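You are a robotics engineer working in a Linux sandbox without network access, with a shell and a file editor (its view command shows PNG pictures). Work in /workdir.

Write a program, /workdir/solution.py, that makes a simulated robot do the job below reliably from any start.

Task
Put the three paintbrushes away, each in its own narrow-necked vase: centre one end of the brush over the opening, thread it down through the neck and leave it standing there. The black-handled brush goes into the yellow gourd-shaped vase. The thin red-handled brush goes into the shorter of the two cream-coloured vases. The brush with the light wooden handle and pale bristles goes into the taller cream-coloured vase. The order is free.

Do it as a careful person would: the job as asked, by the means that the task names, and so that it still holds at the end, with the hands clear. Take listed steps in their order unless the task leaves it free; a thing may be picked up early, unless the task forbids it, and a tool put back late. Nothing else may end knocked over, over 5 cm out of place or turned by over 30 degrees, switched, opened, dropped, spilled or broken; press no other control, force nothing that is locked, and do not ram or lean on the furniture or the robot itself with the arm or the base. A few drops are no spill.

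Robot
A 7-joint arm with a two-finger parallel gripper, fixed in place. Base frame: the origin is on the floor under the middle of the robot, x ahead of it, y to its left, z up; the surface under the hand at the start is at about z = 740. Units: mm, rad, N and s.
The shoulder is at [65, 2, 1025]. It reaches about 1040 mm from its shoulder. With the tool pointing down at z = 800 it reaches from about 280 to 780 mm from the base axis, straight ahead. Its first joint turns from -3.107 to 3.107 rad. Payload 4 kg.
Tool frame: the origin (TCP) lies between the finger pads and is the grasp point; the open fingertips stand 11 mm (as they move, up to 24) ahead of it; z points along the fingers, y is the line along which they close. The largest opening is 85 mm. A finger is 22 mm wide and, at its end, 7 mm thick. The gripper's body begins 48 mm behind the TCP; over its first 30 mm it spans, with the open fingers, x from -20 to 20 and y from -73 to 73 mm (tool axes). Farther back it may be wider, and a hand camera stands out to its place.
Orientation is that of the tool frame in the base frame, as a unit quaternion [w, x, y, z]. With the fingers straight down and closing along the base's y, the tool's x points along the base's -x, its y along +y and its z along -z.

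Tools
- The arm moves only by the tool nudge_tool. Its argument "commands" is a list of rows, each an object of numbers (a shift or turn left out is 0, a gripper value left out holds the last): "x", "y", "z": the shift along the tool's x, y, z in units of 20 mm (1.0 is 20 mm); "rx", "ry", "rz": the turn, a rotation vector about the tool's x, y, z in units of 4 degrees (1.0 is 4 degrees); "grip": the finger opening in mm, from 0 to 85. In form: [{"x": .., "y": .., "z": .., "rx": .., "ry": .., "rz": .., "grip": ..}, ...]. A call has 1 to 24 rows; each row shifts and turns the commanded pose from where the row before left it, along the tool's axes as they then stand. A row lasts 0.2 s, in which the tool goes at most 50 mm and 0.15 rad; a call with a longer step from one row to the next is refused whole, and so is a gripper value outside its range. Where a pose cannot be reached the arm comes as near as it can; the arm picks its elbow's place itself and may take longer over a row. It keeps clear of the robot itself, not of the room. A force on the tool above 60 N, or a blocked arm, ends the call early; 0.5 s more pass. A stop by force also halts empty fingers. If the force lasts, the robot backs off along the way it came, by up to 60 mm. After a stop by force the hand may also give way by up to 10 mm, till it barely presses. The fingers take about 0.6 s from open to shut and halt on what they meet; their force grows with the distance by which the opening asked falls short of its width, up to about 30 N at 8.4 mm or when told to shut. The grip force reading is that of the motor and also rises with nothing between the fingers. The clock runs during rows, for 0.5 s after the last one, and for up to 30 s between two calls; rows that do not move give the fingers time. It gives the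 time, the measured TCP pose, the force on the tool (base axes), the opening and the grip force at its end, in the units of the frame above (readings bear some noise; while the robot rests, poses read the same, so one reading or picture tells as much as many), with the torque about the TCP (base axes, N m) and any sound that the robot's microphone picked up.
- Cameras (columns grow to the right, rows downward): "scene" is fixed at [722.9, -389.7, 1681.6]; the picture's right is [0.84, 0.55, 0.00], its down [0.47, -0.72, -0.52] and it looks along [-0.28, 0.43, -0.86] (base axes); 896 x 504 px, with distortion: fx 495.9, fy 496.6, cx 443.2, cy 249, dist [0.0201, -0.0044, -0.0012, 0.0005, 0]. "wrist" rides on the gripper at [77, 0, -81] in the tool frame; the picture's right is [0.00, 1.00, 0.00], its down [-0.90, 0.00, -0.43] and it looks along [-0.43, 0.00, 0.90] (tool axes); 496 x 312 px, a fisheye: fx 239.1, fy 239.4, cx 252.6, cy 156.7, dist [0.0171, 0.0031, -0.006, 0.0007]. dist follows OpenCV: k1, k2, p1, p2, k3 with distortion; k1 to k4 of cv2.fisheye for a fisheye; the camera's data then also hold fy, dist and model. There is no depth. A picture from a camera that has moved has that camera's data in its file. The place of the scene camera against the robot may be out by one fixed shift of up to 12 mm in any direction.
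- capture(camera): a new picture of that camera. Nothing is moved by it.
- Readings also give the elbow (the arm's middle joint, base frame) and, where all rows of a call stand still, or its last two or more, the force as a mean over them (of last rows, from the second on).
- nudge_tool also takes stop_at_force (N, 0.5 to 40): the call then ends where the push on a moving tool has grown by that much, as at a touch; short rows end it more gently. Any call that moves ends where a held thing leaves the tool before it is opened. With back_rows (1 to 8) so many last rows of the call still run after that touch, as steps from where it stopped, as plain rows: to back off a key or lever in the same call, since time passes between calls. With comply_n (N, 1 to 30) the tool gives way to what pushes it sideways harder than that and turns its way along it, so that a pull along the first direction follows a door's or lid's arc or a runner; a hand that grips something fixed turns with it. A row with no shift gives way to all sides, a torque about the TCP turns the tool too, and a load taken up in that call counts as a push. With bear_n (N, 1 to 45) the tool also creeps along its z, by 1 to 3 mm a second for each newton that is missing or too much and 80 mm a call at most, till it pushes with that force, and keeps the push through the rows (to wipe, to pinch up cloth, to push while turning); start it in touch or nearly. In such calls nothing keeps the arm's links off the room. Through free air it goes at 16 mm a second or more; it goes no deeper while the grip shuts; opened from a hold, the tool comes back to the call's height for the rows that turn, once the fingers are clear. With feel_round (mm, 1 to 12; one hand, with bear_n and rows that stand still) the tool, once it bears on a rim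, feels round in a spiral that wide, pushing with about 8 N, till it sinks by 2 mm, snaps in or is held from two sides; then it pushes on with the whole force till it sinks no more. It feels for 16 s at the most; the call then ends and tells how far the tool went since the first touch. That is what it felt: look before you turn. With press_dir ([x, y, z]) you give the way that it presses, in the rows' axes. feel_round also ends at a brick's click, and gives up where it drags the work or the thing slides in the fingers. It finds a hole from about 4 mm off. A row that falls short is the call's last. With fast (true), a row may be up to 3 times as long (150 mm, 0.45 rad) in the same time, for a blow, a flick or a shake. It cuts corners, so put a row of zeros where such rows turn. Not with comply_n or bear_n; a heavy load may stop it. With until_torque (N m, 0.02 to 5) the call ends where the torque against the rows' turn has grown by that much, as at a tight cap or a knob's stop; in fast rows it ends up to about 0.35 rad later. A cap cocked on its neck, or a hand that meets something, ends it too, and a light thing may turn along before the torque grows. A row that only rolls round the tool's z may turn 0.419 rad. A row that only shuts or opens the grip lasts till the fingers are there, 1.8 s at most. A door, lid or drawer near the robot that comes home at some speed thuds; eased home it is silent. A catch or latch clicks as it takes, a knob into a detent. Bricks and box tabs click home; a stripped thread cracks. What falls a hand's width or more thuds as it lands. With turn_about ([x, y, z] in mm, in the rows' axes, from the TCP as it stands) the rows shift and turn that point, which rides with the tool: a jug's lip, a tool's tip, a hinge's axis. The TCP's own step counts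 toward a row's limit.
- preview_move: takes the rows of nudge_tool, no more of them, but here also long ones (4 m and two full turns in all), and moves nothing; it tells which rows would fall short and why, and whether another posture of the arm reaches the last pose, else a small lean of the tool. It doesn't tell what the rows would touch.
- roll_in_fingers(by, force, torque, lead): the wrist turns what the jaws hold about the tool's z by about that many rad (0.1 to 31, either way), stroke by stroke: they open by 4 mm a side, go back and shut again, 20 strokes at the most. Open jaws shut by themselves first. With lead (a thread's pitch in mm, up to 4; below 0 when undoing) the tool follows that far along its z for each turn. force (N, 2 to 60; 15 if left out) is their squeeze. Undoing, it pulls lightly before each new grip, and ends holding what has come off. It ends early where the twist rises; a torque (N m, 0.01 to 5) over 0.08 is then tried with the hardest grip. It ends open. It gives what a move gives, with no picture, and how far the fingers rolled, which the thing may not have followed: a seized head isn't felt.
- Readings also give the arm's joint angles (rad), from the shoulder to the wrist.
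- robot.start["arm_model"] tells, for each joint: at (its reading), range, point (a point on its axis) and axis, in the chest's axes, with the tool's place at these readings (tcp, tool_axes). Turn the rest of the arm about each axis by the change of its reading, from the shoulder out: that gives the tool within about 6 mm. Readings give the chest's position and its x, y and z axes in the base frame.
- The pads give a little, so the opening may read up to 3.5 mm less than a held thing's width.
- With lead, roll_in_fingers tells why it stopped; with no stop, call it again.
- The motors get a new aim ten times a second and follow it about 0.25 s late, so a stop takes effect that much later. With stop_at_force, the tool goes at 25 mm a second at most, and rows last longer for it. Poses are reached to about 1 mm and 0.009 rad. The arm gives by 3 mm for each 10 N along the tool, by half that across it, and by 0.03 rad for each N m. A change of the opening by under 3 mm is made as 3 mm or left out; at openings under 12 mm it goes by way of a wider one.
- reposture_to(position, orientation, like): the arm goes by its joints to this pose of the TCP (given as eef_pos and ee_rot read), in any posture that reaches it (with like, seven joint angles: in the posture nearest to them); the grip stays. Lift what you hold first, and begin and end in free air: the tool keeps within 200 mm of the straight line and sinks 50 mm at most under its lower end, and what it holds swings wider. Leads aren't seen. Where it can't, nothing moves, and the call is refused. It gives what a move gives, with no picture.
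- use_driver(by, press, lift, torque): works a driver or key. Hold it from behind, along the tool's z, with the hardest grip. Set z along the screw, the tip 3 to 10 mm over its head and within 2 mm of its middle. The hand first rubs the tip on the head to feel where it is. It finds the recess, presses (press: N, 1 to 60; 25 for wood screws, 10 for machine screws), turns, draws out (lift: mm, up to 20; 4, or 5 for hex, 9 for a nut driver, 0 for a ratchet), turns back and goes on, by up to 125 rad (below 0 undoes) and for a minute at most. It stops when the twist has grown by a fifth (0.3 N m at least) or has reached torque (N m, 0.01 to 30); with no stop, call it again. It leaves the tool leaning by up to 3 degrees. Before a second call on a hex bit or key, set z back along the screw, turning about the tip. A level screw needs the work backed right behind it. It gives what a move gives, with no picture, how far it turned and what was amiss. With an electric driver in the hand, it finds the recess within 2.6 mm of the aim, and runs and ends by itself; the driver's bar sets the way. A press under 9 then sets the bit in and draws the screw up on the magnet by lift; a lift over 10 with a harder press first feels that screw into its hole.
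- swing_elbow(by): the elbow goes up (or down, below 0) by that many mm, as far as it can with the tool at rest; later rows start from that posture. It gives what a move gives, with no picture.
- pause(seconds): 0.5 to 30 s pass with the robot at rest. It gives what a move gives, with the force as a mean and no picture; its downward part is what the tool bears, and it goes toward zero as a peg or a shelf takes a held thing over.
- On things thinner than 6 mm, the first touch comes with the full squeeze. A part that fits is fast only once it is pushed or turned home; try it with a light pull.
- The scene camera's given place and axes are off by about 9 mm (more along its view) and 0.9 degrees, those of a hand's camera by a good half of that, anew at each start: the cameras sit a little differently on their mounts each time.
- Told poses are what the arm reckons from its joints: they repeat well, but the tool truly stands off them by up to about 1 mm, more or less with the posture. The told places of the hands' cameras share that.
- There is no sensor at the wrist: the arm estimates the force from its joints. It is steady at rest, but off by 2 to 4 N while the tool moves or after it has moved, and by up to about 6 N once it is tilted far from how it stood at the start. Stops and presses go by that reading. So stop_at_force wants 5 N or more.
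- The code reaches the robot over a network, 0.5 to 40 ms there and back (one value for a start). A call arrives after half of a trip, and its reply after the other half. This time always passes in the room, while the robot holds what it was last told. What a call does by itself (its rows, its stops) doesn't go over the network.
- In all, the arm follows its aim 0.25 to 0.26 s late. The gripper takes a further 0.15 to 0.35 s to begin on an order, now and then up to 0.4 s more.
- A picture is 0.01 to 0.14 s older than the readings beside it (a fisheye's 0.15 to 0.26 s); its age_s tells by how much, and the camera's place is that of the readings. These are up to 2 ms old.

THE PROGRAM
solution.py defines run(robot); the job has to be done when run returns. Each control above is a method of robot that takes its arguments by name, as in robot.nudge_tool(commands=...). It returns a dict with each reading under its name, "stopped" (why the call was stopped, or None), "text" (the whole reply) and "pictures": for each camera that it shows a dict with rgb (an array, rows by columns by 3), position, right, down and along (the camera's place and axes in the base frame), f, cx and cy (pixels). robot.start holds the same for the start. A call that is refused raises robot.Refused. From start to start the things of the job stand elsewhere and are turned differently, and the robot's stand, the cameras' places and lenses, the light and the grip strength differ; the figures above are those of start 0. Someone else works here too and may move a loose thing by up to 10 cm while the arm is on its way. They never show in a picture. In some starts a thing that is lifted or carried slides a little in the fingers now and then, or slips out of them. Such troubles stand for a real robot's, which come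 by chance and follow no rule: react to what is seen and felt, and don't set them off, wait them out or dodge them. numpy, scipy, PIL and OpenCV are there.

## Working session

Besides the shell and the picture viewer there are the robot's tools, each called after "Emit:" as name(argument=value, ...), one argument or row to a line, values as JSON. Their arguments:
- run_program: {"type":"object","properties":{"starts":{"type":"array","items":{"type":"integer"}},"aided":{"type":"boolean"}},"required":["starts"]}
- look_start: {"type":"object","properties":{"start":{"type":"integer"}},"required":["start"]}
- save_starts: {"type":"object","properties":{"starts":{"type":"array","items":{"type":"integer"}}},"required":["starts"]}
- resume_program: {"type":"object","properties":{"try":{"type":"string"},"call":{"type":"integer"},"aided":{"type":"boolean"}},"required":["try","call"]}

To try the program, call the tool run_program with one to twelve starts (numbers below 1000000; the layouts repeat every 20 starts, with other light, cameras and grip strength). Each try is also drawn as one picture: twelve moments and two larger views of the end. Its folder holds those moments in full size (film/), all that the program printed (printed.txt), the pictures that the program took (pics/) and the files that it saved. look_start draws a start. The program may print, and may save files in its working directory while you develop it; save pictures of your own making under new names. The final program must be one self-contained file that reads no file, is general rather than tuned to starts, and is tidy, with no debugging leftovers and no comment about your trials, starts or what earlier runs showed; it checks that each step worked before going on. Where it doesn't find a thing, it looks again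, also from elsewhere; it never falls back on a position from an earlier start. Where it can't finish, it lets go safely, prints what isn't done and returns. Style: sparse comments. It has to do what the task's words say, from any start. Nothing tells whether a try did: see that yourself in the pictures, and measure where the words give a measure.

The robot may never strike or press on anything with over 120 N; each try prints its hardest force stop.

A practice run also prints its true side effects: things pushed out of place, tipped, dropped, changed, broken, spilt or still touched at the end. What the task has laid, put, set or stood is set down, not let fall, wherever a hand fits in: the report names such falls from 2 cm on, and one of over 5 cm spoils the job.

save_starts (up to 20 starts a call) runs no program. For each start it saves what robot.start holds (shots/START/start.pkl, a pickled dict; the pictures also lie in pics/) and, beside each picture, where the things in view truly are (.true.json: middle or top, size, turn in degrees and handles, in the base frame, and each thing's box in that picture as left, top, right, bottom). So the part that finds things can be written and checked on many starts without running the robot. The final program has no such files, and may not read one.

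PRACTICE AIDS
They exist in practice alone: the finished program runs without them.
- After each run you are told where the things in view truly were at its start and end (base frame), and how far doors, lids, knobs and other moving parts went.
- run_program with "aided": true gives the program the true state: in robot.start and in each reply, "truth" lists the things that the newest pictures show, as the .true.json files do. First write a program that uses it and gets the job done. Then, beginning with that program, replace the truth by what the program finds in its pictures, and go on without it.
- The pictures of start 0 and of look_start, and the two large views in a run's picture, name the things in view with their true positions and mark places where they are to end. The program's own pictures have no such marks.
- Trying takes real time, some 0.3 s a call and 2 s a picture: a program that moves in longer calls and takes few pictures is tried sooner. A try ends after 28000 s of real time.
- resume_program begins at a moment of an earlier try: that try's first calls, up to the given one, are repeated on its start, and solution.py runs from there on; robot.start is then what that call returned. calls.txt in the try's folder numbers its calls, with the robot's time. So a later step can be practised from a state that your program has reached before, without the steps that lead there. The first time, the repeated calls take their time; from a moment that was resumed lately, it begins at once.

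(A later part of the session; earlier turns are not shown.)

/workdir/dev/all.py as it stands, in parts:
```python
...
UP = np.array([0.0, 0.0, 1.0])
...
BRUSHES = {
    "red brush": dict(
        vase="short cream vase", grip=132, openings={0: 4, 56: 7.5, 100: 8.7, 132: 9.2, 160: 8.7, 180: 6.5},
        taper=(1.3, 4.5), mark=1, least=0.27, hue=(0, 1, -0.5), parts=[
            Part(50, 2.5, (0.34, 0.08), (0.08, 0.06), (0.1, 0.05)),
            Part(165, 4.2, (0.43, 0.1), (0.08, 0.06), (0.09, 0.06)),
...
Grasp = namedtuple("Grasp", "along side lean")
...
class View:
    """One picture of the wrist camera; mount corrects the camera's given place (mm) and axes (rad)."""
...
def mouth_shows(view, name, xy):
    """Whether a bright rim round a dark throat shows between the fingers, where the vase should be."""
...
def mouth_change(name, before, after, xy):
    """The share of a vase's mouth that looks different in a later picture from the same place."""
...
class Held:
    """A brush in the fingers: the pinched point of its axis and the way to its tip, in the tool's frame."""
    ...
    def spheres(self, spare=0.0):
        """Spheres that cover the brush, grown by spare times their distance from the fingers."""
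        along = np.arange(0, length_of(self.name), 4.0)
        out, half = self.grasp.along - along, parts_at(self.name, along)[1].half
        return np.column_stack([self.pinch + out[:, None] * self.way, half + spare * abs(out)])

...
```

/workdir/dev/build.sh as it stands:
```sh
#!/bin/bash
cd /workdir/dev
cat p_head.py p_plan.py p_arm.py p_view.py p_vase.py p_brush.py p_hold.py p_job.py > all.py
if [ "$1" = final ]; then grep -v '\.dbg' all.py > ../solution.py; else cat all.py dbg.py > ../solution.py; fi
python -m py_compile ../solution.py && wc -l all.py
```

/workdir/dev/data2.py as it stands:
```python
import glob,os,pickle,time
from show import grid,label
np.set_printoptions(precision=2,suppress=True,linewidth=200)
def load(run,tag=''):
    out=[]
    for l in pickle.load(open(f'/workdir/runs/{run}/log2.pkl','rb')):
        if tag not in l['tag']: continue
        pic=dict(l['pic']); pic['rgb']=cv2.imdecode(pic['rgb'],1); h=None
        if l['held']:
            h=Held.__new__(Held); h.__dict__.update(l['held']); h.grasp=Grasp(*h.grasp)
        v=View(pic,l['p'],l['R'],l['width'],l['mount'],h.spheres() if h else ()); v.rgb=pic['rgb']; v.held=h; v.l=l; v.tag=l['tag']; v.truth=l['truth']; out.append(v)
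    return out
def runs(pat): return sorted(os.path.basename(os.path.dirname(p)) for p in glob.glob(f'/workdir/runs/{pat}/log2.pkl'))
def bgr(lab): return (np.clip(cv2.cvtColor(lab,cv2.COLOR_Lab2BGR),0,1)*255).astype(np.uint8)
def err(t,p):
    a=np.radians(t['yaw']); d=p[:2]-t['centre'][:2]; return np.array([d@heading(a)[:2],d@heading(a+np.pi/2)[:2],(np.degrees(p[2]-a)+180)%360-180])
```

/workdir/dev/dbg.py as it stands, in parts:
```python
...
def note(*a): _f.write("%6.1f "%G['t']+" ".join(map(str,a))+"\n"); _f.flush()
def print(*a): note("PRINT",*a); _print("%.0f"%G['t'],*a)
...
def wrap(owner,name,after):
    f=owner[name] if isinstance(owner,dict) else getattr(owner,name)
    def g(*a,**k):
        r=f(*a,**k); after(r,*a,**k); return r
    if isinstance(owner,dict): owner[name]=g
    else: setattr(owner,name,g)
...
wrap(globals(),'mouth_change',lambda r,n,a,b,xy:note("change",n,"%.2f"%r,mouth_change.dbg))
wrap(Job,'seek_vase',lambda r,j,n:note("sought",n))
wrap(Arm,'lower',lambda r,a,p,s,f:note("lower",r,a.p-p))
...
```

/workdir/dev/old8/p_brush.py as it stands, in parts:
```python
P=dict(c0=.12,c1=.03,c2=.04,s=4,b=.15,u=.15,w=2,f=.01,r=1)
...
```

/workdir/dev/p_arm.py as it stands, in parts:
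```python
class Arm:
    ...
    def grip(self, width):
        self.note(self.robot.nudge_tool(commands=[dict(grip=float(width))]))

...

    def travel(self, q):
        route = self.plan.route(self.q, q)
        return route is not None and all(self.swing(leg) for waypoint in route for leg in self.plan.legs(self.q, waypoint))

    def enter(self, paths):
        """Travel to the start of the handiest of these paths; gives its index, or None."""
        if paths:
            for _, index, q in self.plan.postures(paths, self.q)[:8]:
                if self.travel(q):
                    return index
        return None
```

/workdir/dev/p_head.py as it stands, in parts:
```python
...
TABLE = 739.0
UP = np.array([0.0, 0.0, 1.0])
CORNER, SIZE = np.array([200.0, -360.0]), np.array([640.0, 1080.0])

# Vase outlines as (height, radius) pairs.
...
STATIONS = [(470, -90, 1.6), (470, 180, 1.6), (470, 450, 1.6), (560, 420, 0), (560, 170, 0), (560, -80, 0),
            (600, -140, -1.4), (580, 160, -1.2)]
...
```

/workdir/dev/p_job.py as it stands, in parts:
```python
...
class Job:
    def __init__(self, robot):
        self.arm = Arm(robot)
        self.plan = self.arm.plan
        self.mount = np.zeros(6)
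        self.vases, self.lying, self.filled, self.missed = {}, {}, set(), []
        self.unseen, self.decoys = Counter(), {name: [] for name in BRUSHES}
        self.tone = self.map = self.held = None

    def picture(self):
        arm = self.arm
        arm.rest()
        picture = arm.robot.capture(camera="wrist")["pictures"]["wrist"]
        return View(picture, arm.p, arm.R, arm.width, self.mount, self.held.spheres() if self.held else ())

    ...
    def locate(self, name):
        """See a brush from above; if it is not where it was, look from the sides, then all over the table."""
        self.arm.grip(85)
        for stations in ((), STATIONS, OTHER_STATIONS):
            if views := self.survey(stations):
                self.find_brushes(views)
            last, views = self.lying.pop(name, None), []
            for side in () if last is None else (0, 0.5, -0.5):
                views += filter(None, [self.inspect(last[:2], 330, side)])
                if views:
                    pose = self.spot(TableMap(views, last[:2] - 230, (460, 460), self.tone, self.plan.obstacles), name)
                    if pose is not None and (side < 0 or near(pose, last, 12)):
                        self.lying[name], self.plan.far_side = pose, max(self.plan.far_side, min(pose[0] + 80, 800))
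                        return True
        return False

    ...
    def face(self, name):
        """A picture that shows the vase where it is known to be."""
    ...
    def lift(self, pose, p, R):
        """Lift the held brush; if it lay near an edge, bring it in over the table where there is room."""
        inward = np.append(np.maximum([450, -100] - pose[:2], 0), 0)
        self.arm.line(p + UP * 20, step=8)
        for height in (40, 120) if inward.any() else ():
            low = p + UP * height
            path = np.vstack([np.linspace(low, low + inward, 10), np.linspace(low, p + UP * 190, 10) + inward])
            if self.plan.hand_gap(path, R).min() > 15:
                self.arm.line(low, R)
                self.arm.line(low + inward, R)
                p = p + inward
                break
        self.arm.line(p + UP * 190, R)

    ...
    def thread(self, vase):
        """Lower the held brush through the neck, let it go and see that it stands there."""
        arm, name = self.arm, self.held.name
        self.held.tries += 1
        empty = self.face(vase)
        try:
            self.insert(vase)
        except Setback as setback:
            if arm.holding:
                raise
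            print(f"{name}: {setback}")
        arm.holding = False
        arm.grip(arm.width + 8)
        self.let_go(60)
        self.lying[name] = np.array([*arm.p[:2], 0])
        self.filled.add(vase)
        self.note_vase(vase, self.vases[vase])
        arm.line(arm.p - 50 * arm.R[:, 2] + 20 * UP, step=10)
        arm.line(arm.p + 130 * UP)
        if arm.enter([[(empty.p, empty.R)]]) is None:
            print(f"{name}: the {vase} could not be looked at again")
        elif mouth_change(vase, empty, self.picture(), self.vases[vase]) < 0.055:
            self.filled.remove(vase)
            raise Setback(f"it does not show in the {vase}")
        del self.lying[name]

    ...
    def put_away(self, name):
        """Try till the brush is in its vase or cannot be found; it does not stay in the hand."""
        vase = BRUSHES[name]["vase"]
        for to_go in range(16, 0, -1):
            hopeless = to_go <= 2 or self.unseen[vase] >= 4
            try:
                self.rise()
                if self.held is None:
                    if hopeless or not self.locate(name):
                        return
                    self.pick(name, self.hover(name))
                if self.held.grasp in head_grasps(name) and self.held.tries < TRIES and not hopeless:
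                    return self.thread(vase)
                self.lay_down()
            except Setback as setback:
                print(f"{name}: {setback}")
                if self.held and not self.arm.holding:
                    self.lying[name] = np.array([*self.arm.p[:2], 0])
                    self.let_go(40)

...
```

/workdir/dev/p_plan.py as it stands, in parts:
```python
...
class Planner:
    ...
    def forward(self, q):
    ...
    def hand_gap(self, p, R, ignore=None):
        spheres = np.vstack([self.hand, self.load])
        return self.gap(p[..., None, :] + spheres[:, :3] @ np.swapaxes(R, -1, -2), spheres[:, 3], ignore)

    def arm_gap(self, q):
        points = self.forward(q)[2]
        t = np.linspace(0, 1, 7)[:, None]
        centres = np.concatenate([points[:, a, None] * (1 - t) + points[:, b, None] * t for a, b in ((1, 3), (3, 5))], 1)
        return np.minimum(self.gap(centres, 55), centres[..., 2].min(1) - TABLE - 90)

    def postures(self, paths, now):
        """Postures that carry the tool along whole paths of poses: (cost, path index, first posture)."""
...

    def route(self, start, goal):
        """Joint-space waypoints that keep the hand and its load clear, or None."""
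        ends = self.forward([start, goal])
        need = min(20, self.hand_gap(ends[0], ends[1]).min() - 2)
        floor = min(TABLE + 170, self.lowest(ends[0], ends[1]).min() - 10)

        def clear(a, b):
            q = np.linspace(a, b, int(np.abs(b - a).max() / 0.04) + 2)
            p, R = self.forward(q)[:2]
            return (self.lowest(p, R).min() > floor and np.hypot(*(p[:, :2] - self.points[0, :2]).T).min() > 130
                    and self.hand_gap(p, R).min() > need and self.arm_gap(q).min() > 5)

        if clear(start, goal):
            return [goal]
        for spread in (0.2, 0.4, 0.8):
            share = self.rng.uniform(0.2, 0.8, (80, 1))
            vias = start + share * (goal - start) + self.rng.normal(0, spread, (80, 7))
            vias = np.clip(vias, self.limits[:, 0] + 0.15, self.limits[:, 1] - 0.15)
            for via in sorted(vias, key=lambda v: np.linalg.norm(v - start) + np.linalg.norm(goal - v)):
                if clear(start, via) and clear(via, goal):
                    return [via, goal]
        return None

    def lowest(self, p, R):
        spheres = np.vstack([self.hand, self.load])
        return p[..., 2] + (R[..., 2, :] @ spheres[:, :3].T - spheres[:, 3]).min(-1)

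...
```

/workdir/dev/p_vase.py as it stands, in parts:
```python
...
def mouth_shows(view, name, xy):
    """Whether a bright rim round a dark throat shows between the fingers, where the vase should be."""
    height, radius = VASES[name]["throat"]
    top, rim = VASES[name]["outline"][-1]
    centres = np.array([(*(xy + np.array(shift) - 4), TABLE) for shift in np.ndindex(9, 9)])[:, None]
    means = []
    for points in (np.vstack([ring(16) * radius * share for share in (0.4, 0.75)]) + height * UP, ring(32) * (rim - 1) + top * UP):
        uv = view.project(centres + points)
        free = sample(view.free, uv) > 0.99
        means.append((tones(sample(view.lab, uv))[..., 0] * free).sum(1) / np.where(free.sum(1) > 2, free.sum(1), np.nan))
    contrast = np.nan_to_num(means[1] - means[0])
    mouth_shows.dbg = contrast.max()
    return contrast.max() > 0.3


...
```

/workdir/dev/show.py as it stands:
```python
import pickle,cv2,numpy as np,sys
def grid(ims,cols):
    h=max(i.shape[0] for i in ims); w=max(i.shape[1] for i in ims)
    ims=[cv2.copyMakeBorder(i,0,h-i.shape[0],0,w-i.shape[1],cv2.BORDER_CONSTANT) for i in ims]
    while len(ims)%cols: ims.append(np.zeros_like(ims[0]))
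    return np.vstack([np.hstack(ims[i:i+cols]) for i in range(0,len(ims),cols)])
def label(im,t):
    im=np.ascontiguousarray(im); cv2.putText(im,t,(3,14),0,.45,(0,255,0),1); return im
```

View /workdir/runs/014_start85/film.png

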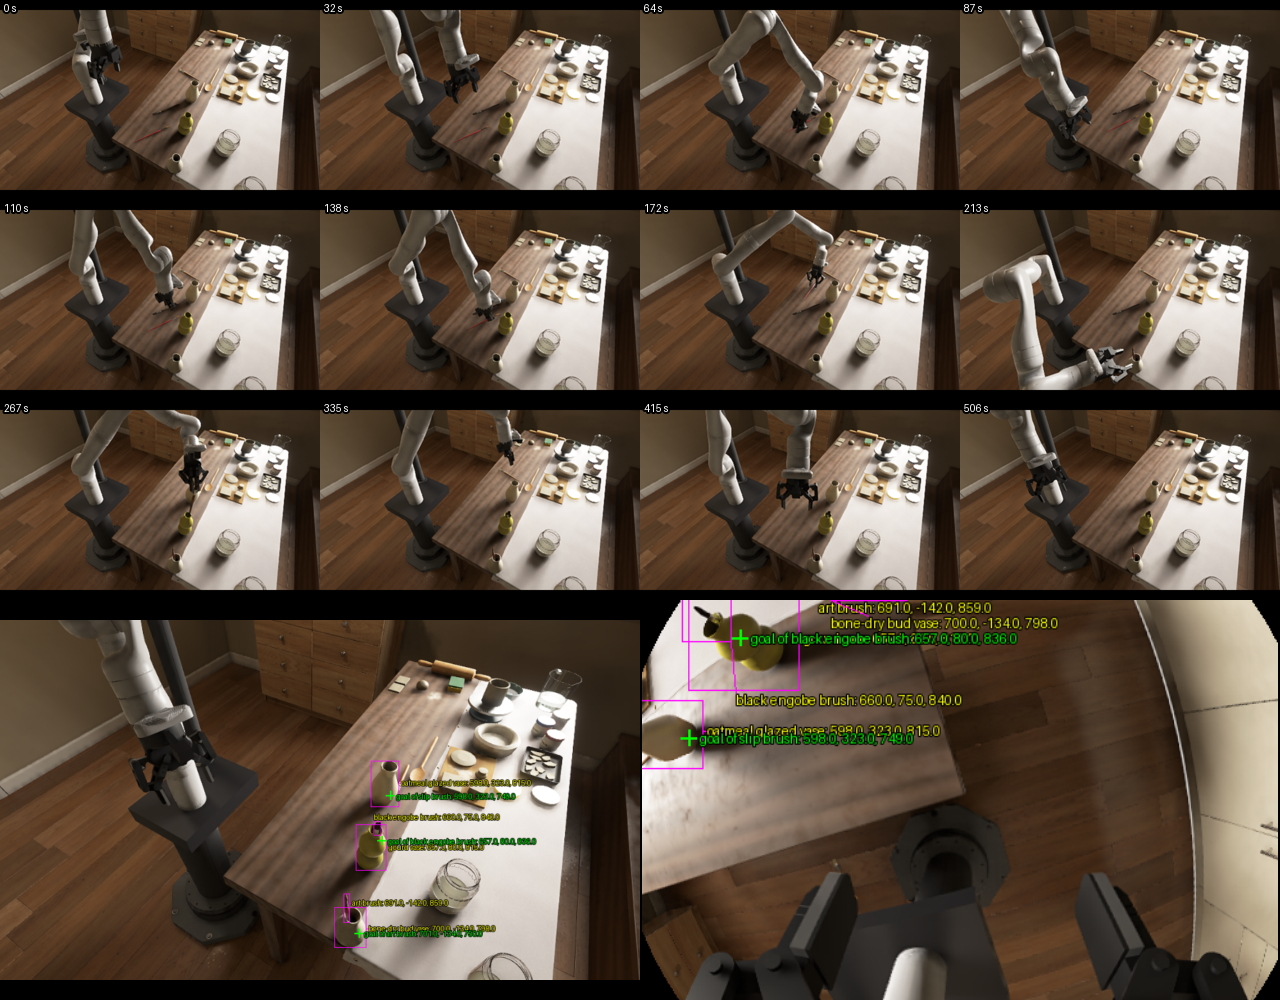

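```bash
cd /workdir/dev && grep -h " mouth " ../runs/*/notes.txt | awk '{print $NF}' | sort -n | head -8 | tr '\n' ' '; python - <<'E'
def sub(f,a,b):
    s=open(f).read(); assert s.count(a)==1,(f,a,s.count(a)); open(f,'w').write(s.replace(a,b))
sub('p_plan.py','''    def route(self, start, goal):
        """Joint-space waypoints that keep the hand and its load clear, or None."""
''','''    def overhang(self, p, R):
        """How far the load's middle lies beyond the inner part of the table, toward the near and right edges."""
        if not len(self.load):
            return np.zeros(2)
        return np.maximum(INNER - (p + R @ self.load[:, :3].mean(0))[:, :2], 0).max(0)

    def route(self, start, goal, leeway):
        """Joint-space waypoints that keep the hand clear and its load over the table, or None."""
''')
sub('p_plan.py','''        floor = min(TABLE + 170, self.lowest(ends[0], ends[1]).min() - 10)
''','''        floor = min(TABLE + 170, self.lowest(ends[0], ends[1]).min() - 10)
        overhang = self.overhang(ends[0], ends[1]) + leeway
''')
sub('p_plan.py','''                    and self.hand_gap(p, R).min() > need and self.arm_gap(q).min() > 5)
''','''                    and np.all(self.overhang(p, R) < overhang)
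                    and self.hand_gap(p, R).min() > need and self.arm_gap(q).min() > 5)
''')
sub('p_arm.py','''    def travel(self, q):
        route = self.plan.route(self.q, q)
''','''    def travel(self, q, leeway):
        route = self.plan.route(self.q, q, leeway)
''')
sub('p_arm.py','''        if paths:
            for _, index, q in self.plan.postures(paths, self.q)[:8]:
                if self.travel(q):
                    return index
''','''        postures = self.plan.postures(paths, self.q)[:8] if paths else []
        for leeway in (20, 70, np.inf) if self.holding else (np.inf,):
            for _, index, q in postures:
                if self.travel(q, leeway):
                    return index
''')
sub('p_head.py','''CORNER, SIZE = np.array([200.0, -360.0]), np.array([640.0, 1080.0])
''','''# The area that is searched, and the x and y from which on a brush is carried well over the table.
CORNER, SIZE = np.array([200.0, -360.0]), np.array([640.0, 1080.0])
INNER = np.array([480.0, -90.0])
''')
sub('p_job.py','np.maximum([450, -100] - pose[:2], 0)','np.maximum(INNER - pose[:2], 0)')
sub('p_job.py','''        self.held.tries += 1
        empty = self.face(vase)
''','''        self.held.tries += 1
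        if self.held.tries > 1:
            self.empty = self.face(vase)
''')
sub('p_job.py','''        if arm.enter([[(empty.p, empty.R)]]) is None:''','''        if arm.enter([[(self.empty.p, self.empty.R)]]) is None:''')
sub('p_job.py','''mouth_change(vase, empty, self.picture()''','''mouth_change(vase, self.empty, self.picture()''')
sub('p_job.py','''                    if hopeless or not self.locate(name):
                        return
''','''                    if hopeless:
                        return
                    self.arm.grip(85)
                    self.empty = self.face(vase)
                    if not self.locate(name):
                        return
''')
sub('p_job.py','''        self.arm.grip(85)
        for stations in ((), STATIONS''','''        for stations in ((), STATIONS''')
sub('p_job.py','self.tone = self.map = self.held = None','self.tone = self.map = self.held = self.empty = None')
sub('dbg.py',"wrap(Job,'seek_vase'","""def _route(r,P,a,b,lee):
    if len(P.load) and r is not None:
        q=np.vstack([np.linspace(u,v,20) for u,v in zip([a]+r,r)]); p,R=P.forward(q)[:2]; c=p+R@P.load[:,:3].mean(0)
        note('route',lee,len(r),'from',c[0],'to',c[-1],'min',c.min(0)[:2],'max',c.max(0),'len %.0f'%np.linalg.norm(np.diff(c,axis=0),axis=1).sum())
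wrap(Planner,'route',_route)
wrap(Job,'seek_vase'""")
E
./build.sh
```

```text
-1.4] -0.9] -0.6] -0.5] -0.4] -0.3] -0.2] -0.2] 1146 all.py
```

```bash
cd /workdir/dev && grep -hE "^ *[0-9.]+ mouth " ../runs/*/notes.txt | awk '{print $NF}' | sort -n | head -12 | tr '\n' ' '; cat > y11.py <<'E'
exec(open('all.py').read()); exec(open('data2.py').read())
P=pickle.load(open('pairs.pkl','rb'))
def mkv(l):
    pic=dict(l['pic']); pic['rgb']=cv2.imdecode(pic['rgb'],1)
    h=Held.__new__(Held); h.__dict__.update(l['held']); h.grasp=Grasp(*h.grasp)
    v=View(pic,l['p'],l['R'],l['width'],l['mount'],h.spheres()); v.rgb=pic['rgb']; v.held=h; v.l=l; return v
pos=[];neg=[];off={}
S=pickle.load(open('sweeps2.pkl','rb'))
for run,a,b in P:
    B=mkv(b); h=B.held; n=BRUSHES[h.name]['vase']; xy=b['vases'][n]
    mouth_shows(B,n,xy); pos.append(mouth_shows.dbg)
    for d in (8,12,16,24):
        for k in (1,-1):
            fwd=np.cross(B.R[:,1],UP)[:2]
            mouth_shows(B,n,xy+k*d*fwd); off.setdefault(k*d,[]).append(mouth_shows.dbg)
for run,L in S:
    for l in L[:1]:
        B=mkv(l); h=B.held; n=BRUSHES[h.name]['vase']
        tip=B.p+B.R@(h.pinch+h.way*h.grasp.along)
        B.given=B.given-40*UP
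        mouth_shows(B,n,tip[:2]); neg.append(mouth_shows.dbg)
print('pos',np.sort(pos)[:10]); print('neg',-np.sort(-np.array(neg))[:15],len(neg))
for d in sorted(off): print(d,np.percentile(off[d],[10,50,90,100]))
E
python y11.py
```

```text
-1.4] -0.9] -0.6] -0.5] -0.4] -0.3] -0.2] -0.2] -0.1] -0.1] -0.1] 0.] pos [1.28 1.3  1.32 1.32 1.32 1.33 1.33 1.34 1.36 1.38]
neg [0.69 0.65 0.63 0.62 0.6  0.56 0.55 0.54 0.54 0.53 0.51 0.5  0.48 0.48 0.47] 177
-24 [0.   0.13 0.58 1.11]
-16 [0.   0.25 0.56 1.21]
-12 [0.01 0.48 0.79 1.4 ]
-8 [0.76 1.08 1.34 1.7 ]
8 [0.69 1.27 1.46 1.6 ]
12 [0.28 0.82 1.03 1.15]
16 [0.11 0.38 0.74 0.88]
24 [-0.37 -0.08  0.2   0.39]
```

```bash
cd /workdir/dev && sed -i 's/return contrast.max() > 0.3/return contrast.max() > 0.9/' p_vase.py && ./build.sh
```

```text
1146 all.py
```

Emit:
run_program(
  starts=[87,88,89,90,91,92,93,94,95,96,97,98],
  aided=true,
)

```text
start 87: the program ran to its end; ended at 283 s after 187 calls; force stops 0; side effects: none; picture: runs/015_start87/film.png
truly, at the start (base frame, mm): black engobe brush middle [450.0, 271.0, 746.0], turned 84.0 degrees; gourd vase middle [533.0, 235.0, 815.0], turned -133.0 degrees; slatted pine stand middle [2027.0, -765.0, 617.0], turned -90.0 degrees; art brush middle [483.0, 47.0, 744.0], turned 12.0 degrees; bone-dry bud vase middle [459.0, -93.0, 797.0], turned 158.0 degrees; slip brush middle [416.0, 543.0, 746.0], turned 82.0 degrees; oatmeal glazed vase middle [663.0, 152.0, 815.0], turned 16.0 degrees
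truly, at the end (base frame, mm): black engobe brush middle [536.0, 231.0, 840.0], turned -46.0 degrees; gourd vase middle [533.0, 235.0, 815.0], turned -133.0 degrees; slatted pine stand middle [2027.0, -765.0, 617.0], turned -90.0 degrees; art brush middle [460.0, -82.0, 855.0], turned 92.0 degrees; bone-dry bud vase middle [459.0, -93.0, 797.0], turned 158.0 degrees; slip brush middle [661.0, 143.0, 846.0], turned -103.0 degrees; oatmeal glazed vase middle [663.0, 152.0, 815.0], turned 16.0 degrees

start 88: the program ran to its end; ended at 397 s after 262 calls; force stops 0; side effects: none; picture: runs/015_start88/film.png
truly, at the start (base frame, mm): black engobe brush middle [433.0, 39.0, 746.0], turned -138.0 degrees; gourd vase middle [590.0, -31.0, 815.0], turned 61.0 degrees; slatted pine stand middle [2027.0, -865.0, 617.0], turned -90.0 degrees; art brush middle [677.0, -194.0, 744.0], turned 122.0 degrees; bone-dry bud vase middle [549.0, -224.0, 797.0], turned 65.0 degrees; slip brush middle [550.0, 184.0, 746.0], turned -83.0 degrees; oatmeal glazed vase middle [442.0, 199.0, 815.0], turned -171.0 degrees
truly, at the end (base frame, mm): black engobe brush middle [591.0, -26.0, 840.0], turned 85.0 degrees; gourd vase middle [590.0, -31.0, 815.0], turned 61.0 degrees; art brush middle [538.0, -228.0, 858.0], turned -164.0 degrees; bone-dry bud vase middle [549.0, -224.0, 797.0], turned 65.0 degrees; slip brush middle [435.0, 206.0, 846.0], turned 130.0 degrees; oatmeal glazed vase middle [442.0, 199.0, 815.0], turned -171.0 degrees; slip jar middle [879.0, -17.0, 806.0], turned -92.0 degrees; wire scoring tool middle [623.0, 359.0, 746.0], turned -86.0 degrees
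104 wooden brush: it slipped out of the fingers

start 89: the program ran to its end; ended at 265 s after 164 calls; force stops 0; side effects: none; picture: runs/015_start89/film.png
truly, at the start (base frame, mm): black engobe brush middle [354.0, 1.0, 746.0], turned -78.0 degrees; gourd vase middle [656.0, 90.0, 815.0], turned 105.0 degrees; slatted pine stand middle [2027.0, -865.0, 617.0], turned -90.0 degrees; art brush middle [421.0, -217.0, 744.0], turned 33.0 degrees; bone-dry bud vase middle [589.0, -138.0, 797.0], turned 89.0 degrees; slip brush middle [487.0, 265.0, 746.0], turned 109.0 degrees; oatmeal glazed vase middle [538.0, 49.0, 815.0], turned -91.0 degrees
truly, at the end (base frame, mm): black engobe brush middle [659.0, 93.0, 840.0], turned 34.0 degrees; gourd vase middle [656.0, 90.0, 815.0], turned 105.0 degrees; slatted pine stand middle [2027.0, -865.0, 617.0], turned -90.0 degrees; art brush middle [584.0, -148.0, 855.0], turned -111.0 degrees; bone-dry bud vase middle [589.0, -138.0, 797.0], turned 89.0 degrees; slip brush middle [533.0, 40.0, 846.0], turned -114.0 degrees; oatmeal glazed vase middle [538.0, 49.0, 815.0], turned -91.0 degrees; wire scoring tool middle [623.0, 359.0, 746.0], turned -86.0 degrees

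start 90: the program ran to its end; ended at 310 s after 193 calls; force stops 0; side effects: none; picture: runs/015_start90/film.png
truly, at the start (base frame, mm): black engobe brush middle [343.0, 200.0, 746.0], turned 61.0 degrees; gourd vase middle [545.0, 87.0, 815.0], turned 148.0 degrees; slatted pine stand middle [1977.0, -815.0, 617.0], turned -90.0 degrees; art brush middle [390.0, -124.0, 744.0], turned 41.0 degrees; bone-dry bud vase middle [645.0, -168.0, 798.0], turned -77.0 degrees; slip brush middle [326.0, 548.0, 746.0], turned -77.0 degrees; oatmeal glazed vase middle [459.0, 235.0, 815.0], turned -102.0 degrees
truly, at the end (base frame, mm): black engobe brush middle [549.0, 89.0, 840.0], turned 22.0 degrees; gourd vase middle [545.0, 87.0, 815.0], turned 148.0 degrees; art brush middle [637.0, -177.0, 858.0], turned -135.0 degrees; bone-dry bud vase middle [645.0, -168.0, 798.0], turned -77.0 degrees; slip brush middle [452.0, 241.0, 846.0], turned 144.0 degrees; oatmeal glazed vase middle [459.0, 235.0, 815.0], turned -102.0 degrees; wire scoring tool middle [573.0, 409.0, 746.0], turned -86.0 degrees

start 91: the program ran to its end; ended at 259 s after 162 calls; force stops 0; side effects: none; picture: runs/015_start91/film.png
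truly, at the start (base frame, mm): black engobe brush middle [529.0, 67.0, 746.0], turned 170.0 degrees; gourd vase middle [688.0, 5.0, 815.0], turned 155.0 degrees; slatted pine stand middle [2027.0, -815.0, 617.0], turned -90.0 degrees; art brush middle [350.0, -92.0, 744.0], turned 81.0 degrees; bone-dry bud vase middle [522.0, -70.0, 797.0], turned -153.0 degrees; slip brush middle [520.0, 296.0, 746.0], turned -177.0 degrees; oatmeal glazed vase middle [547.0, 219.0, 815.0], turned 91.0 degrees
truly, at the end (base frame, mm): black engobe brush middle [690.0, 3.0, 840.0], turned -44.0 degrees; gourd vase middle [688.0, 5.0, 815.0], turned 155.0 degrees; art brush middle [516.0, -80.0, 858.0], turned -127.0 degrees; bone-dry bud vase middle [522.0, -70.0, 797.0], turned -153.0 degrees; slip brush middle [547.0, 209.0, 846.0], turned -83.0 degrees; oatmeal glazed vase middle [547.0, 219.0, 815.0], turned 91.0 degrees

start 92: the program ran to its end; ended at 285 s after 173 calls; force stops 0; side effects: none; picture: runs/015_start92/film.png
truly, at the start (base frame, mm): black engobe brush middle [423.0, 270.0, 746.0], turned 105.0 degrees; gourd vase middle [534.0, 42.0, 815.0], turned 49.0 degrees; slatted pine stand middle [2027.0, -815.0, 617.0], turned -90.0 degrees; art brush middle [411.0, -167.0, 744.0], turned 158.0 degrees; bone-dry bud vase middle [618.0, -131.0, 797.0], turned 38.0 degrees; slip brush middle [353.0, 231.0, 746.0], turned 82.0 degrees; oatmeal glazed vase middle [604.0, 233.0, 815.0], turned 26.0 degrees
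truly, at the end (base frame, mm): black engobe brush middle [533.0, 37.0, 840.0], turned -77.0 degrees; gourd vase middle [534.0, 42.0, 815.0], turned 49.0 degrees; art brush middle [614.0, -142.0, 858.0], turned -107.0 degrees; bone-dry bud vase middle [618.0, -131.0, 797.0], turned 38.0 degrees; slip brush middle [603.0, 224.0, 846.0], turned -101.0 degrees; oatmeal glazed vase middle [604.0, 233.0, 815.0], turned 26.0 degrees; slip jar middle [879.0, 33.0, 806.0], turned -92.0 degrees

start 93: the program ran to its end; ended at 298 s after 191 calls; force stops 0; side effects: none; picture: runs/015_start93/film.png
truly, at the start (base frame, mm): black engobe brush middle [402.0, 75.0, 746.0], turned 40.0 degrees; gourd vase middle [619.0, 101.0, 815.0], turned -67.0 degrees; slatted pine stand middle [2027.0, -815.0, 617.0], turned -90.0 degrees; art brush middle [487.0, -182.0, 744.0], turned -178.0 degrees; bone-dry bud vase middle [699.0, -54.0, 798.0], turned -123.0 degrees; slip brush middle [404.0, 276.0, 746.0], turned -21.0 degrees; oatmeal glazed vase middle [582.0, 231.0, 815.0], turned -148.0 degrees
truly, at the end (base frame, mm): black engobe brush middle [619.0, 97.0, 840.0], turned -91.0 degrees; gourd vase middle [619.0, 101.0, 815.0], turned -68.0 degrees; slatted pine stand middle [2027.0, -815.0, 617.0], turned -90.0 degrees; art brush middle [687.0, -57.0, 858.0], turned -163.0 degrees; bone-dry bud vase middle [699.0, -54.0, 798.0], turned -123.0 degrees; slip brush middle [575.0, 238.0, 846.0], turned 142.0 degrees; oatmeal glazed vase middle [582.0, 231.0, 815.0], turned -148.0 degrees; slip jar middle [879.0, 33.0, 806.0], turned -92.0 degrees

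start 94: the program ran to its end; ended at 297 s after 195 calls; force stops 0; side effects: none; picture: runs/015_start94/film.png
truly, at the start (base frame, mm): black engobe brush middle [557.0, 281.0, 746.0], turned 90.0 degrees; gourd vase middle [664.0, 100.0, 815.0], turned 139.0 degrees; slatted pine stand middle [2027.0, -765.0, 617.0], turned -90.0 degrees; art brush middle [417.0, 6.0, 744.0], turned -154.0 degrees; bone-dry bud vase middle [451.0, -121.0, 797.0], turned 156.0 degrees; slip brush middle [482.0, 509.0, 746.0], turned -160.0 degrees; oatmeal glazed vase middle [638.0, 228.0, 815.0], turned -78.0 degrees
truly, at the end (base frame, mm): black engobe brush middle [665.0, 95.0, 840.0], turned -70.0 degrees; gourd vase middle [664.0, 100.0, 815.0], turned 139.0 degrees; slatted pine stand middle [2027.0, -765.0, 617.0], turned -90.0 degrees; art brush middle [454.0, -110.0, 858.0], turned 71.0 degrees; bone-dry bud vase middle [451.0, -121.0, 797.0], turned 156.0 degrees; slip brush middle [631.0, 234.0, 846.0], turned 136.0 degrees; oatmeal glazed vase middle [638.0, 228.0, 815.0], turned -78.0 degrees; wire scoring tool middle [623.0, 459.0, 746.0], turned -86.0 degrees; large clay slab middle [778.0, 505.0, 756.0], turned -85.0 degrees; wooden spoon middle [662.0, 600.0, 747.0], turned -89.0 degrees

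start 95: the program ran to its end; ended at 303 s after 195 calls; force stops 0; side effects: none; picture: runs/015_start95/film.png
truly, at the start (base frame, mm): black engobe brush middle [402.0, 173.0, 746.0], turned -105.0 degrees; gourd vase middle [633.0, 133.0, 815.0], turned 79.0 degrees; slatted pine stand middle [2027.0, -815.0, 617.0], turned -90.0 degrees; art brush middle [469.0, -75.0, 744.0], turned 0.0 degrees; bone-dry bud vase middle [556.0, 13.0, 797.0], turned -126.0 degrees; slip brush middle [468.0, 457.0, 746.0], turned 110.0 degrees; oatmeal glazed vase middle [534.0, 210.0, 815.0], turned -89.0 degrees
truly, at the end (base frame, mm): black engobe brush middle [631.0, 138.0, 840.0], turned 119.0 degrees; gourd vase middle [633.0, 133.0, 815.0], turned 79.0 degrees; slatted pine stand middle [2027.0, -815.0, 617.0], turned -90.0 degrees; art brush middle [563.0, 21.0, 858.0], turned 55.0 degrees; bone-dry bud vase middle [556.0, 13.0, 797.0], turned -126.0 degrees; slip brush middle [528.0, 217.0, 846.0], turned 142.0 degrees; oatmeal glazed vase middle [534.0, 210.0, 815.0], turned -89.0 degrees; wire scoring tool middle [623.0, 409.0, 746.0], turned -86.0 degrees; wooden spoon middle [662.0, 550.0, 747.0], turned -89.0 degrees

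start 96: the program ran to its end; ended at 246 s after 164 calls; force stops 0; side effects: none; picture: runs/015_start96/film.png
truly, at the start (base frame, mm): black engobe brush middle [440.0, 281.0, 746.0], turned -116.0 degrees; gourd vase middle [494.0, -68.0, 815.0], turned 65.0 degrees; slatted pine stand middle [2027.0, -865.0, 617.0], turned -90.0 degrees; art brush middle [357.0, -170.0, 744.0], turned 76.0 degrees; bone-dry bud vase middle [625.0, 45.0, 797.0], turned 152.0 degrees; slip brush middle [557.0, 311.0, 746.0], turned -78.0 degrees; oatmeal glazed vase middle [488.0, 129.0, 815.0], turned 10.0 degrees
truly, at the end (base frame, mm): black engobe brush middle [493.0, -72.0, 840.0], turned -110.0 degrees; gourd vase middle [494.0, -68.0, 815.0], turned 65.0 degrees; slatted pine stand middle [2027.0, -865.0, 617.0], turned -90.0 degrees; art brush middle [626.0, 33.0, 858.0], turned -85.0 degrees; bone-dry bud vase middle [625.0, 45.0, 797.0], turned 152.0 degrees; slip brush middle [483.0, 137.0, 846.0], turned 123.0 degrees; oatmeal glazed vase middle [488.0, 129.0, 815.0], turned 10.0 degrees; wire scoring tool middle [623.0, 359.0, 746.0], turned -86.0 degrees

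start 97: the program ran to its end; ended at 318 s after 213 calls; force stops 0; side effects: none; picture: runs/015_start97/film.png
truly, at the start (base frame, mm): black engobe brush middle [351.0, 131.0, 746.0], turned 97.0 degrees; gourd vase middle [598.0, 130.0, 815.0], turned -15.0 degrees; slatted pine stand middle [2027.0, -815.0, 617.0], turned -90.0 degrees; art brush middle [600.0, -2.0, 744.0], turned 171.0 degrees; bone-dry bud vase middle [640.0, -174.0, 797.0], turned 159.0 degrees; slip brush middle [454.0, 377.0, 746.0], turned -92.0 degrees; oatmeal glazed vase middle [597.0, 267.0, 815.0], turned 65.0 degrees
truly, at the end (base frame, mm): black engobe brush middle [597.0, 125.0, 840.0], turned -77.0 degrees; gourd vase middle [598.0, 130.0, 815.0], turned -15.0 degrees; art brush middle [641.0, -162.0, 858.0], turned 82.0 degrees; bone-dry bud vase middle [640.0, -174.0, 797.0], turned 159.0 degrees; slip brush middle [588.0, 312.0, 846.0], turned -28.0 degrees; oatmeal glazed vase middle [580.0, 317.0, 815.0], turned 66.0 degrees; wire scoring tool middle [623.0, 409.0, 746.0], turned -86.0 degrees
144 wooden brush: it slipped out of the fingers

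start 98: the program ran to its end; ended at 287 s after 195 calls; force stops 0; side effects: none; picture: runs/015_start98/film.png
truly, at the start (base frame, mm): black engobe brush middle [344.0, 112.0, 746.0], turned 137.0 degrees; gourd vase middle [619.0, 3.0, 815.0], turned 132.0 degrees; slatted pine stand middle [1977.0, -865.0, 617.0], turned -90.0 degrees; art brush middle [444.0, -74.0, 744.0], turned -17.0 degrees; bone-dry bud vase middle [406.0, -218.0, 797.0], turned -78.0 degrees; slip brush middle [359.0, 463.0, 746.0], turned -122.0 degrees; oatmeal glazed vase middle [523.0, 141.0, 815.0], turned 115.0 degrees
truly, at the end (base frame, mm): black engobe brush middle [618.0, -2.0, 840.0], turned -119.0 degrees; gourd vase middle [619.0, 3.0, 815.0], turned 132.0 degrees; art brush middle [413.0, -208.0, 858.0], turned 56.0 degrees; bone-dry bud vase middle [406.0, -218.0, 797.0], turned -78.0 degrees; slip brush middle [524.0, 132.0, 846.0], turned -86.0 degrees; oatmeal glazed vase middle [523.0, 141.0, 815.0], turned 115.0 degrees; wire scoring tool middle [573.0, 359.0, 746.0], turned -86.0 degrees
61 red brush: the fingers met something above the table
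```

```bash
cd /workdir/dev; cat build.sh; wc -l p_*.py all.py; ls /workdir /workdir/runs | tail -40
```

```text
#!/bin/bash
cd /workdir/dev
cat p_head.py p_plan.py p_arm.py p_view.py p_vase.py p_brush.py p_hold.py p_job.py > all.py
if [ "$1" = final ]; then grep -v '\.dbg' all.py > ../solution.py; else cat all.py dbg.py > ../solution.py; fi
python -m py_compile ../solution.py && wc -l all.py
    72 p_arm.py
   118 p_brush.py
    87 p_head.py
    90 p_hold.py
   402 p_job.py
   150 p_plan.py
   172 p_vase.py
    55 p_view.py
  1146 all.py
  2292 total
012_start60
012_start61
012_start62
012_start63
013_start56
013_start64
013_start65
013_start66
013_start67
013_start68
013_start69
013_start70
013_start71
013_start72
013_start73
013_start74
014_start75
014_start76
014_start77
014_start78
014_start79
014_start80
014_start81
014_start82
014_start83
014_start84
014_start85
014_start86
015_start87
015_start88
015_start89
015_start90
015_start91
015_start92
015_start93
015_start94
015_start95
015_start96
015_start97
015_start98
```

```bash
cd /workdir/dev; cat /workdir/runs/015_start97/notes.txt | cut -c1-220 | head -100
```

```text
  35.8 vase gourd vase [597.7 129.9] [-0.3 -0.1]
  35.8 vase short cream vase [ 639.8 -173.1] [-0.2  0.9]
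  35.8 vase tall cream vase [597.5 267.3] [0.5 0.3]
  35.8 find red brush (641, 1081) 0.67 [ 1.5  2.1 -1.1] next 0.26
  35.8 find wooden brush (641, 1081) 0.84 [0.5 0.1 0.3] next 0.49
  35.8 find black brush (641, 1081) 0.50 [ 0.2  5.7 -5. ] next 0.28
  35.8 mount [-2.  -4.8  2.  -0.2 -0.4 -0.1]
  35.8 ===== red brush
  44.2 vase short cream vase [ 640.  -173.1] [-0.   0.9]
  48.2 find red brush (461, 461) 0.71 [ 2.7  1.6 -0.7] next 0.28
  57.9 hover red brush (132, 1, 22) [-0.5  0.5 -0.8  1.8 -2.4 -0.7 -0.8]
  64.7 lower True [-0.8 -0.1 -1.1]
  68.9 stop stopped in row 11: the force on the tool changed by as much as was asked; the commanded pose now lies on the r [574.5, 1.5, 765.9] [-0.6, 0.1, 2.2]
  70.8 shut 9.2
  73.9 picked red brush 9.2
  73.9 route 20 2 from [597.1  -4.1 931.6] to [ 621.9 -105.5 1003. ] min [ 597.1 -105.5] max [ 702.1   75.2 1053.8] len 396
  88.7 tip 27.9 clear 1.0 angle 22.0 was 21.7 skew 0.000 true 21.7 
  92.4 lower True [ 0.  -0.2  0.8]
  93.5 mouth short cream vase 1.86
  96.3 lower True [ 0.3  0.3 -0.5]
  99.0 lower True [0.1 0.5 1.9]
 101.5 vase short cream vase [ 640.  -173.1] [-0.   0.9]
 110.6 change short cream vase 0.45 (array([1.5, 0.5]), np.float64(0.679251080846835))
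 110.6 end red brush [ 1. 12. 61.] 95
 110.6 ===== wooden brush
 116.2 vase tall cream vase [597.9 267.7] [0.9 0.7]
 121.1 find wooden brush (461, 461) 0.91 [-1.   0.7  0.4] next 0.33
 126.4 hover wooden brush (158, 1, 22) [-0.2  0.7 -1.2  1.7 -2.6 -0.9  0.5]
 133.4 lower True [ 0.2 -0.6  0.3]
 137.8 stop stopped in row 11: the force on the tool changed by as much as was asked; the commanded pose now lies on the r [452.9, 316.9, 765.1] [-1.4, -0.6, 1.8]
 139.7 shut 17.9
 144.0 stop stopped in row 6: the held thing left the tool; the commanded pose is now the measured one [478.2, 317.1, 918.4] [-1.0, -0.1, -0.8]
 144.0 PRINT wooden brush: it slipped out of the fingers
 145.3 moved wooden brush [490.0, 343.0, 749.0] [499.0, 343.0, 746.0] -95.0 2
 151.4 moved tall cream vase [597.0, 267.0, 815.0] [580.0, 317.0, 815.0] 66.0 0
 162.6 vase tall cream vase [580.4 317.5] [0.4 0.5]
 162.6 sought tall cream vase
 162.6 vase tall cream vase [580.1 317.2] [0.1 0.2]
 165.9 find wooden brush (461, 461) 0.86 [ 0.8 -0.4  0.4] next 0.28
 169.5 find wooden brush (461, 461) 0.88 [0.8 0.5 0.1] next 0.27
 172.9 find wooden brush (461, 461) 0.86 [0.8 0.9 0.1] next 0.26
 177.1 hover wooden brush (158, 1, 22) [ 0.6  0.5  0.3  1.7 -0.6  1.  -1.6]
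 183.7 lower True [ 0.4 -0.7  0.4]
 188.1 stop stopped in row 11: the force on the tool changed by as much as was asked; the commanded pose now lies on the r [494.7, 280.3, 765.3] [-1.4, -0.6, 0.6]
 190.0 shut 17.9
 193.1 picked wooden brush 17.9
 193.1 route 20 2 from [499.7 344.  932.1] to [ 519.5  352.2 1024. ] min [478.3 226.8] max [ 521.1  352.2 1069.7] len 345
 207.7 tip 43.1 clear 1.0 angle 28.4 was 22.0 skew 0.000 true 28.0 
 207.7 route 20 1 from [ 602.9  303.6 1023.5] to [ 519.5  352.2 1024. ] min [519.5 303.6] max [ 602.9  352.2 1024.1] len 97
 217.3 tip 47.3 clear 1.0 angle 27.6 was 28.4 skew -0.003 true 27.4 
 220.8 lower True [-0.8  0.6 -0.5]
 221.8 mouth tall cream vase 1.62
 225.2 lower True [ 0.5 -0.7 -0.9]
 229.0 stop stopped in row 14: the force on the tool changed by as much as was asked; the commanded pose now lies on the r [562.2, 328.2, 920.0] [0.8, -1.3, 2.1]
 230.7 lower True [0.1 0.3 2.9]
 233.4 vase tall cream vase [580.1 317.2] [0.1 0.2]
 245.6 change tall cream vase 0.32 (array([0. , 0.3]), np.float64(0.6651193271943087))
 245.6 end wooden brush [ 8. -5. 31.] 84
 245.6 ===== black brush
 249.6 vase gourd vase [597.4 129.5] [-0.6 -0.5]
 255.4 find black brush (461, 461) 0.56 [ 0.6  3.9 -2.1] next 0.28
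 259.7 hover black brush (152, 1, 22) [0.9 0.4 0.1 1.8 0.3 1.3 0.7]
 266.7 lower True [-0.9  0.1 -0.2]
 270.9 stop stopped in row 11: the force on the tool changed by as much as was asked; the commanded pose now lies on the r [342.6, 191.6, 765.6] [-1.9, 0.6, 2.2]
 273.0 moved black brush [351.0, 131.0, 746.0] [348.0, 130.0, 746.0] 95.0 2
 273.0 shut 12.0
 278.6 picked black brush 12.0
 278.6 route 20 2 from [479.5 129.  932.7] to [ 579.3   61.9 1020. ] min [479.5  61.9] max [ 609.8  181.9 1221.2] len 570
 292.8 tip 56.1 clear 1.0 angle 19.6 was 21.9 skew 0.003 true 19.9 
 296.6 lower True [-0.4  0.9 -0.2]
 297.7 mouth gourd vase 1.76
 300.9 lower True [-0.9  0.4  0.4]
 304.0 lower True [-0.9 -0.5  0.3]
 306.5 vase gourd vase [597.4 129.5] [-0.6 -0.5]
 317.6 change gourd vase 0.61 (array([-0.1,  1.1]), np.float64(0.6484333691295234))
 317.6 end black brush [-1. -5. 25.] 93
```

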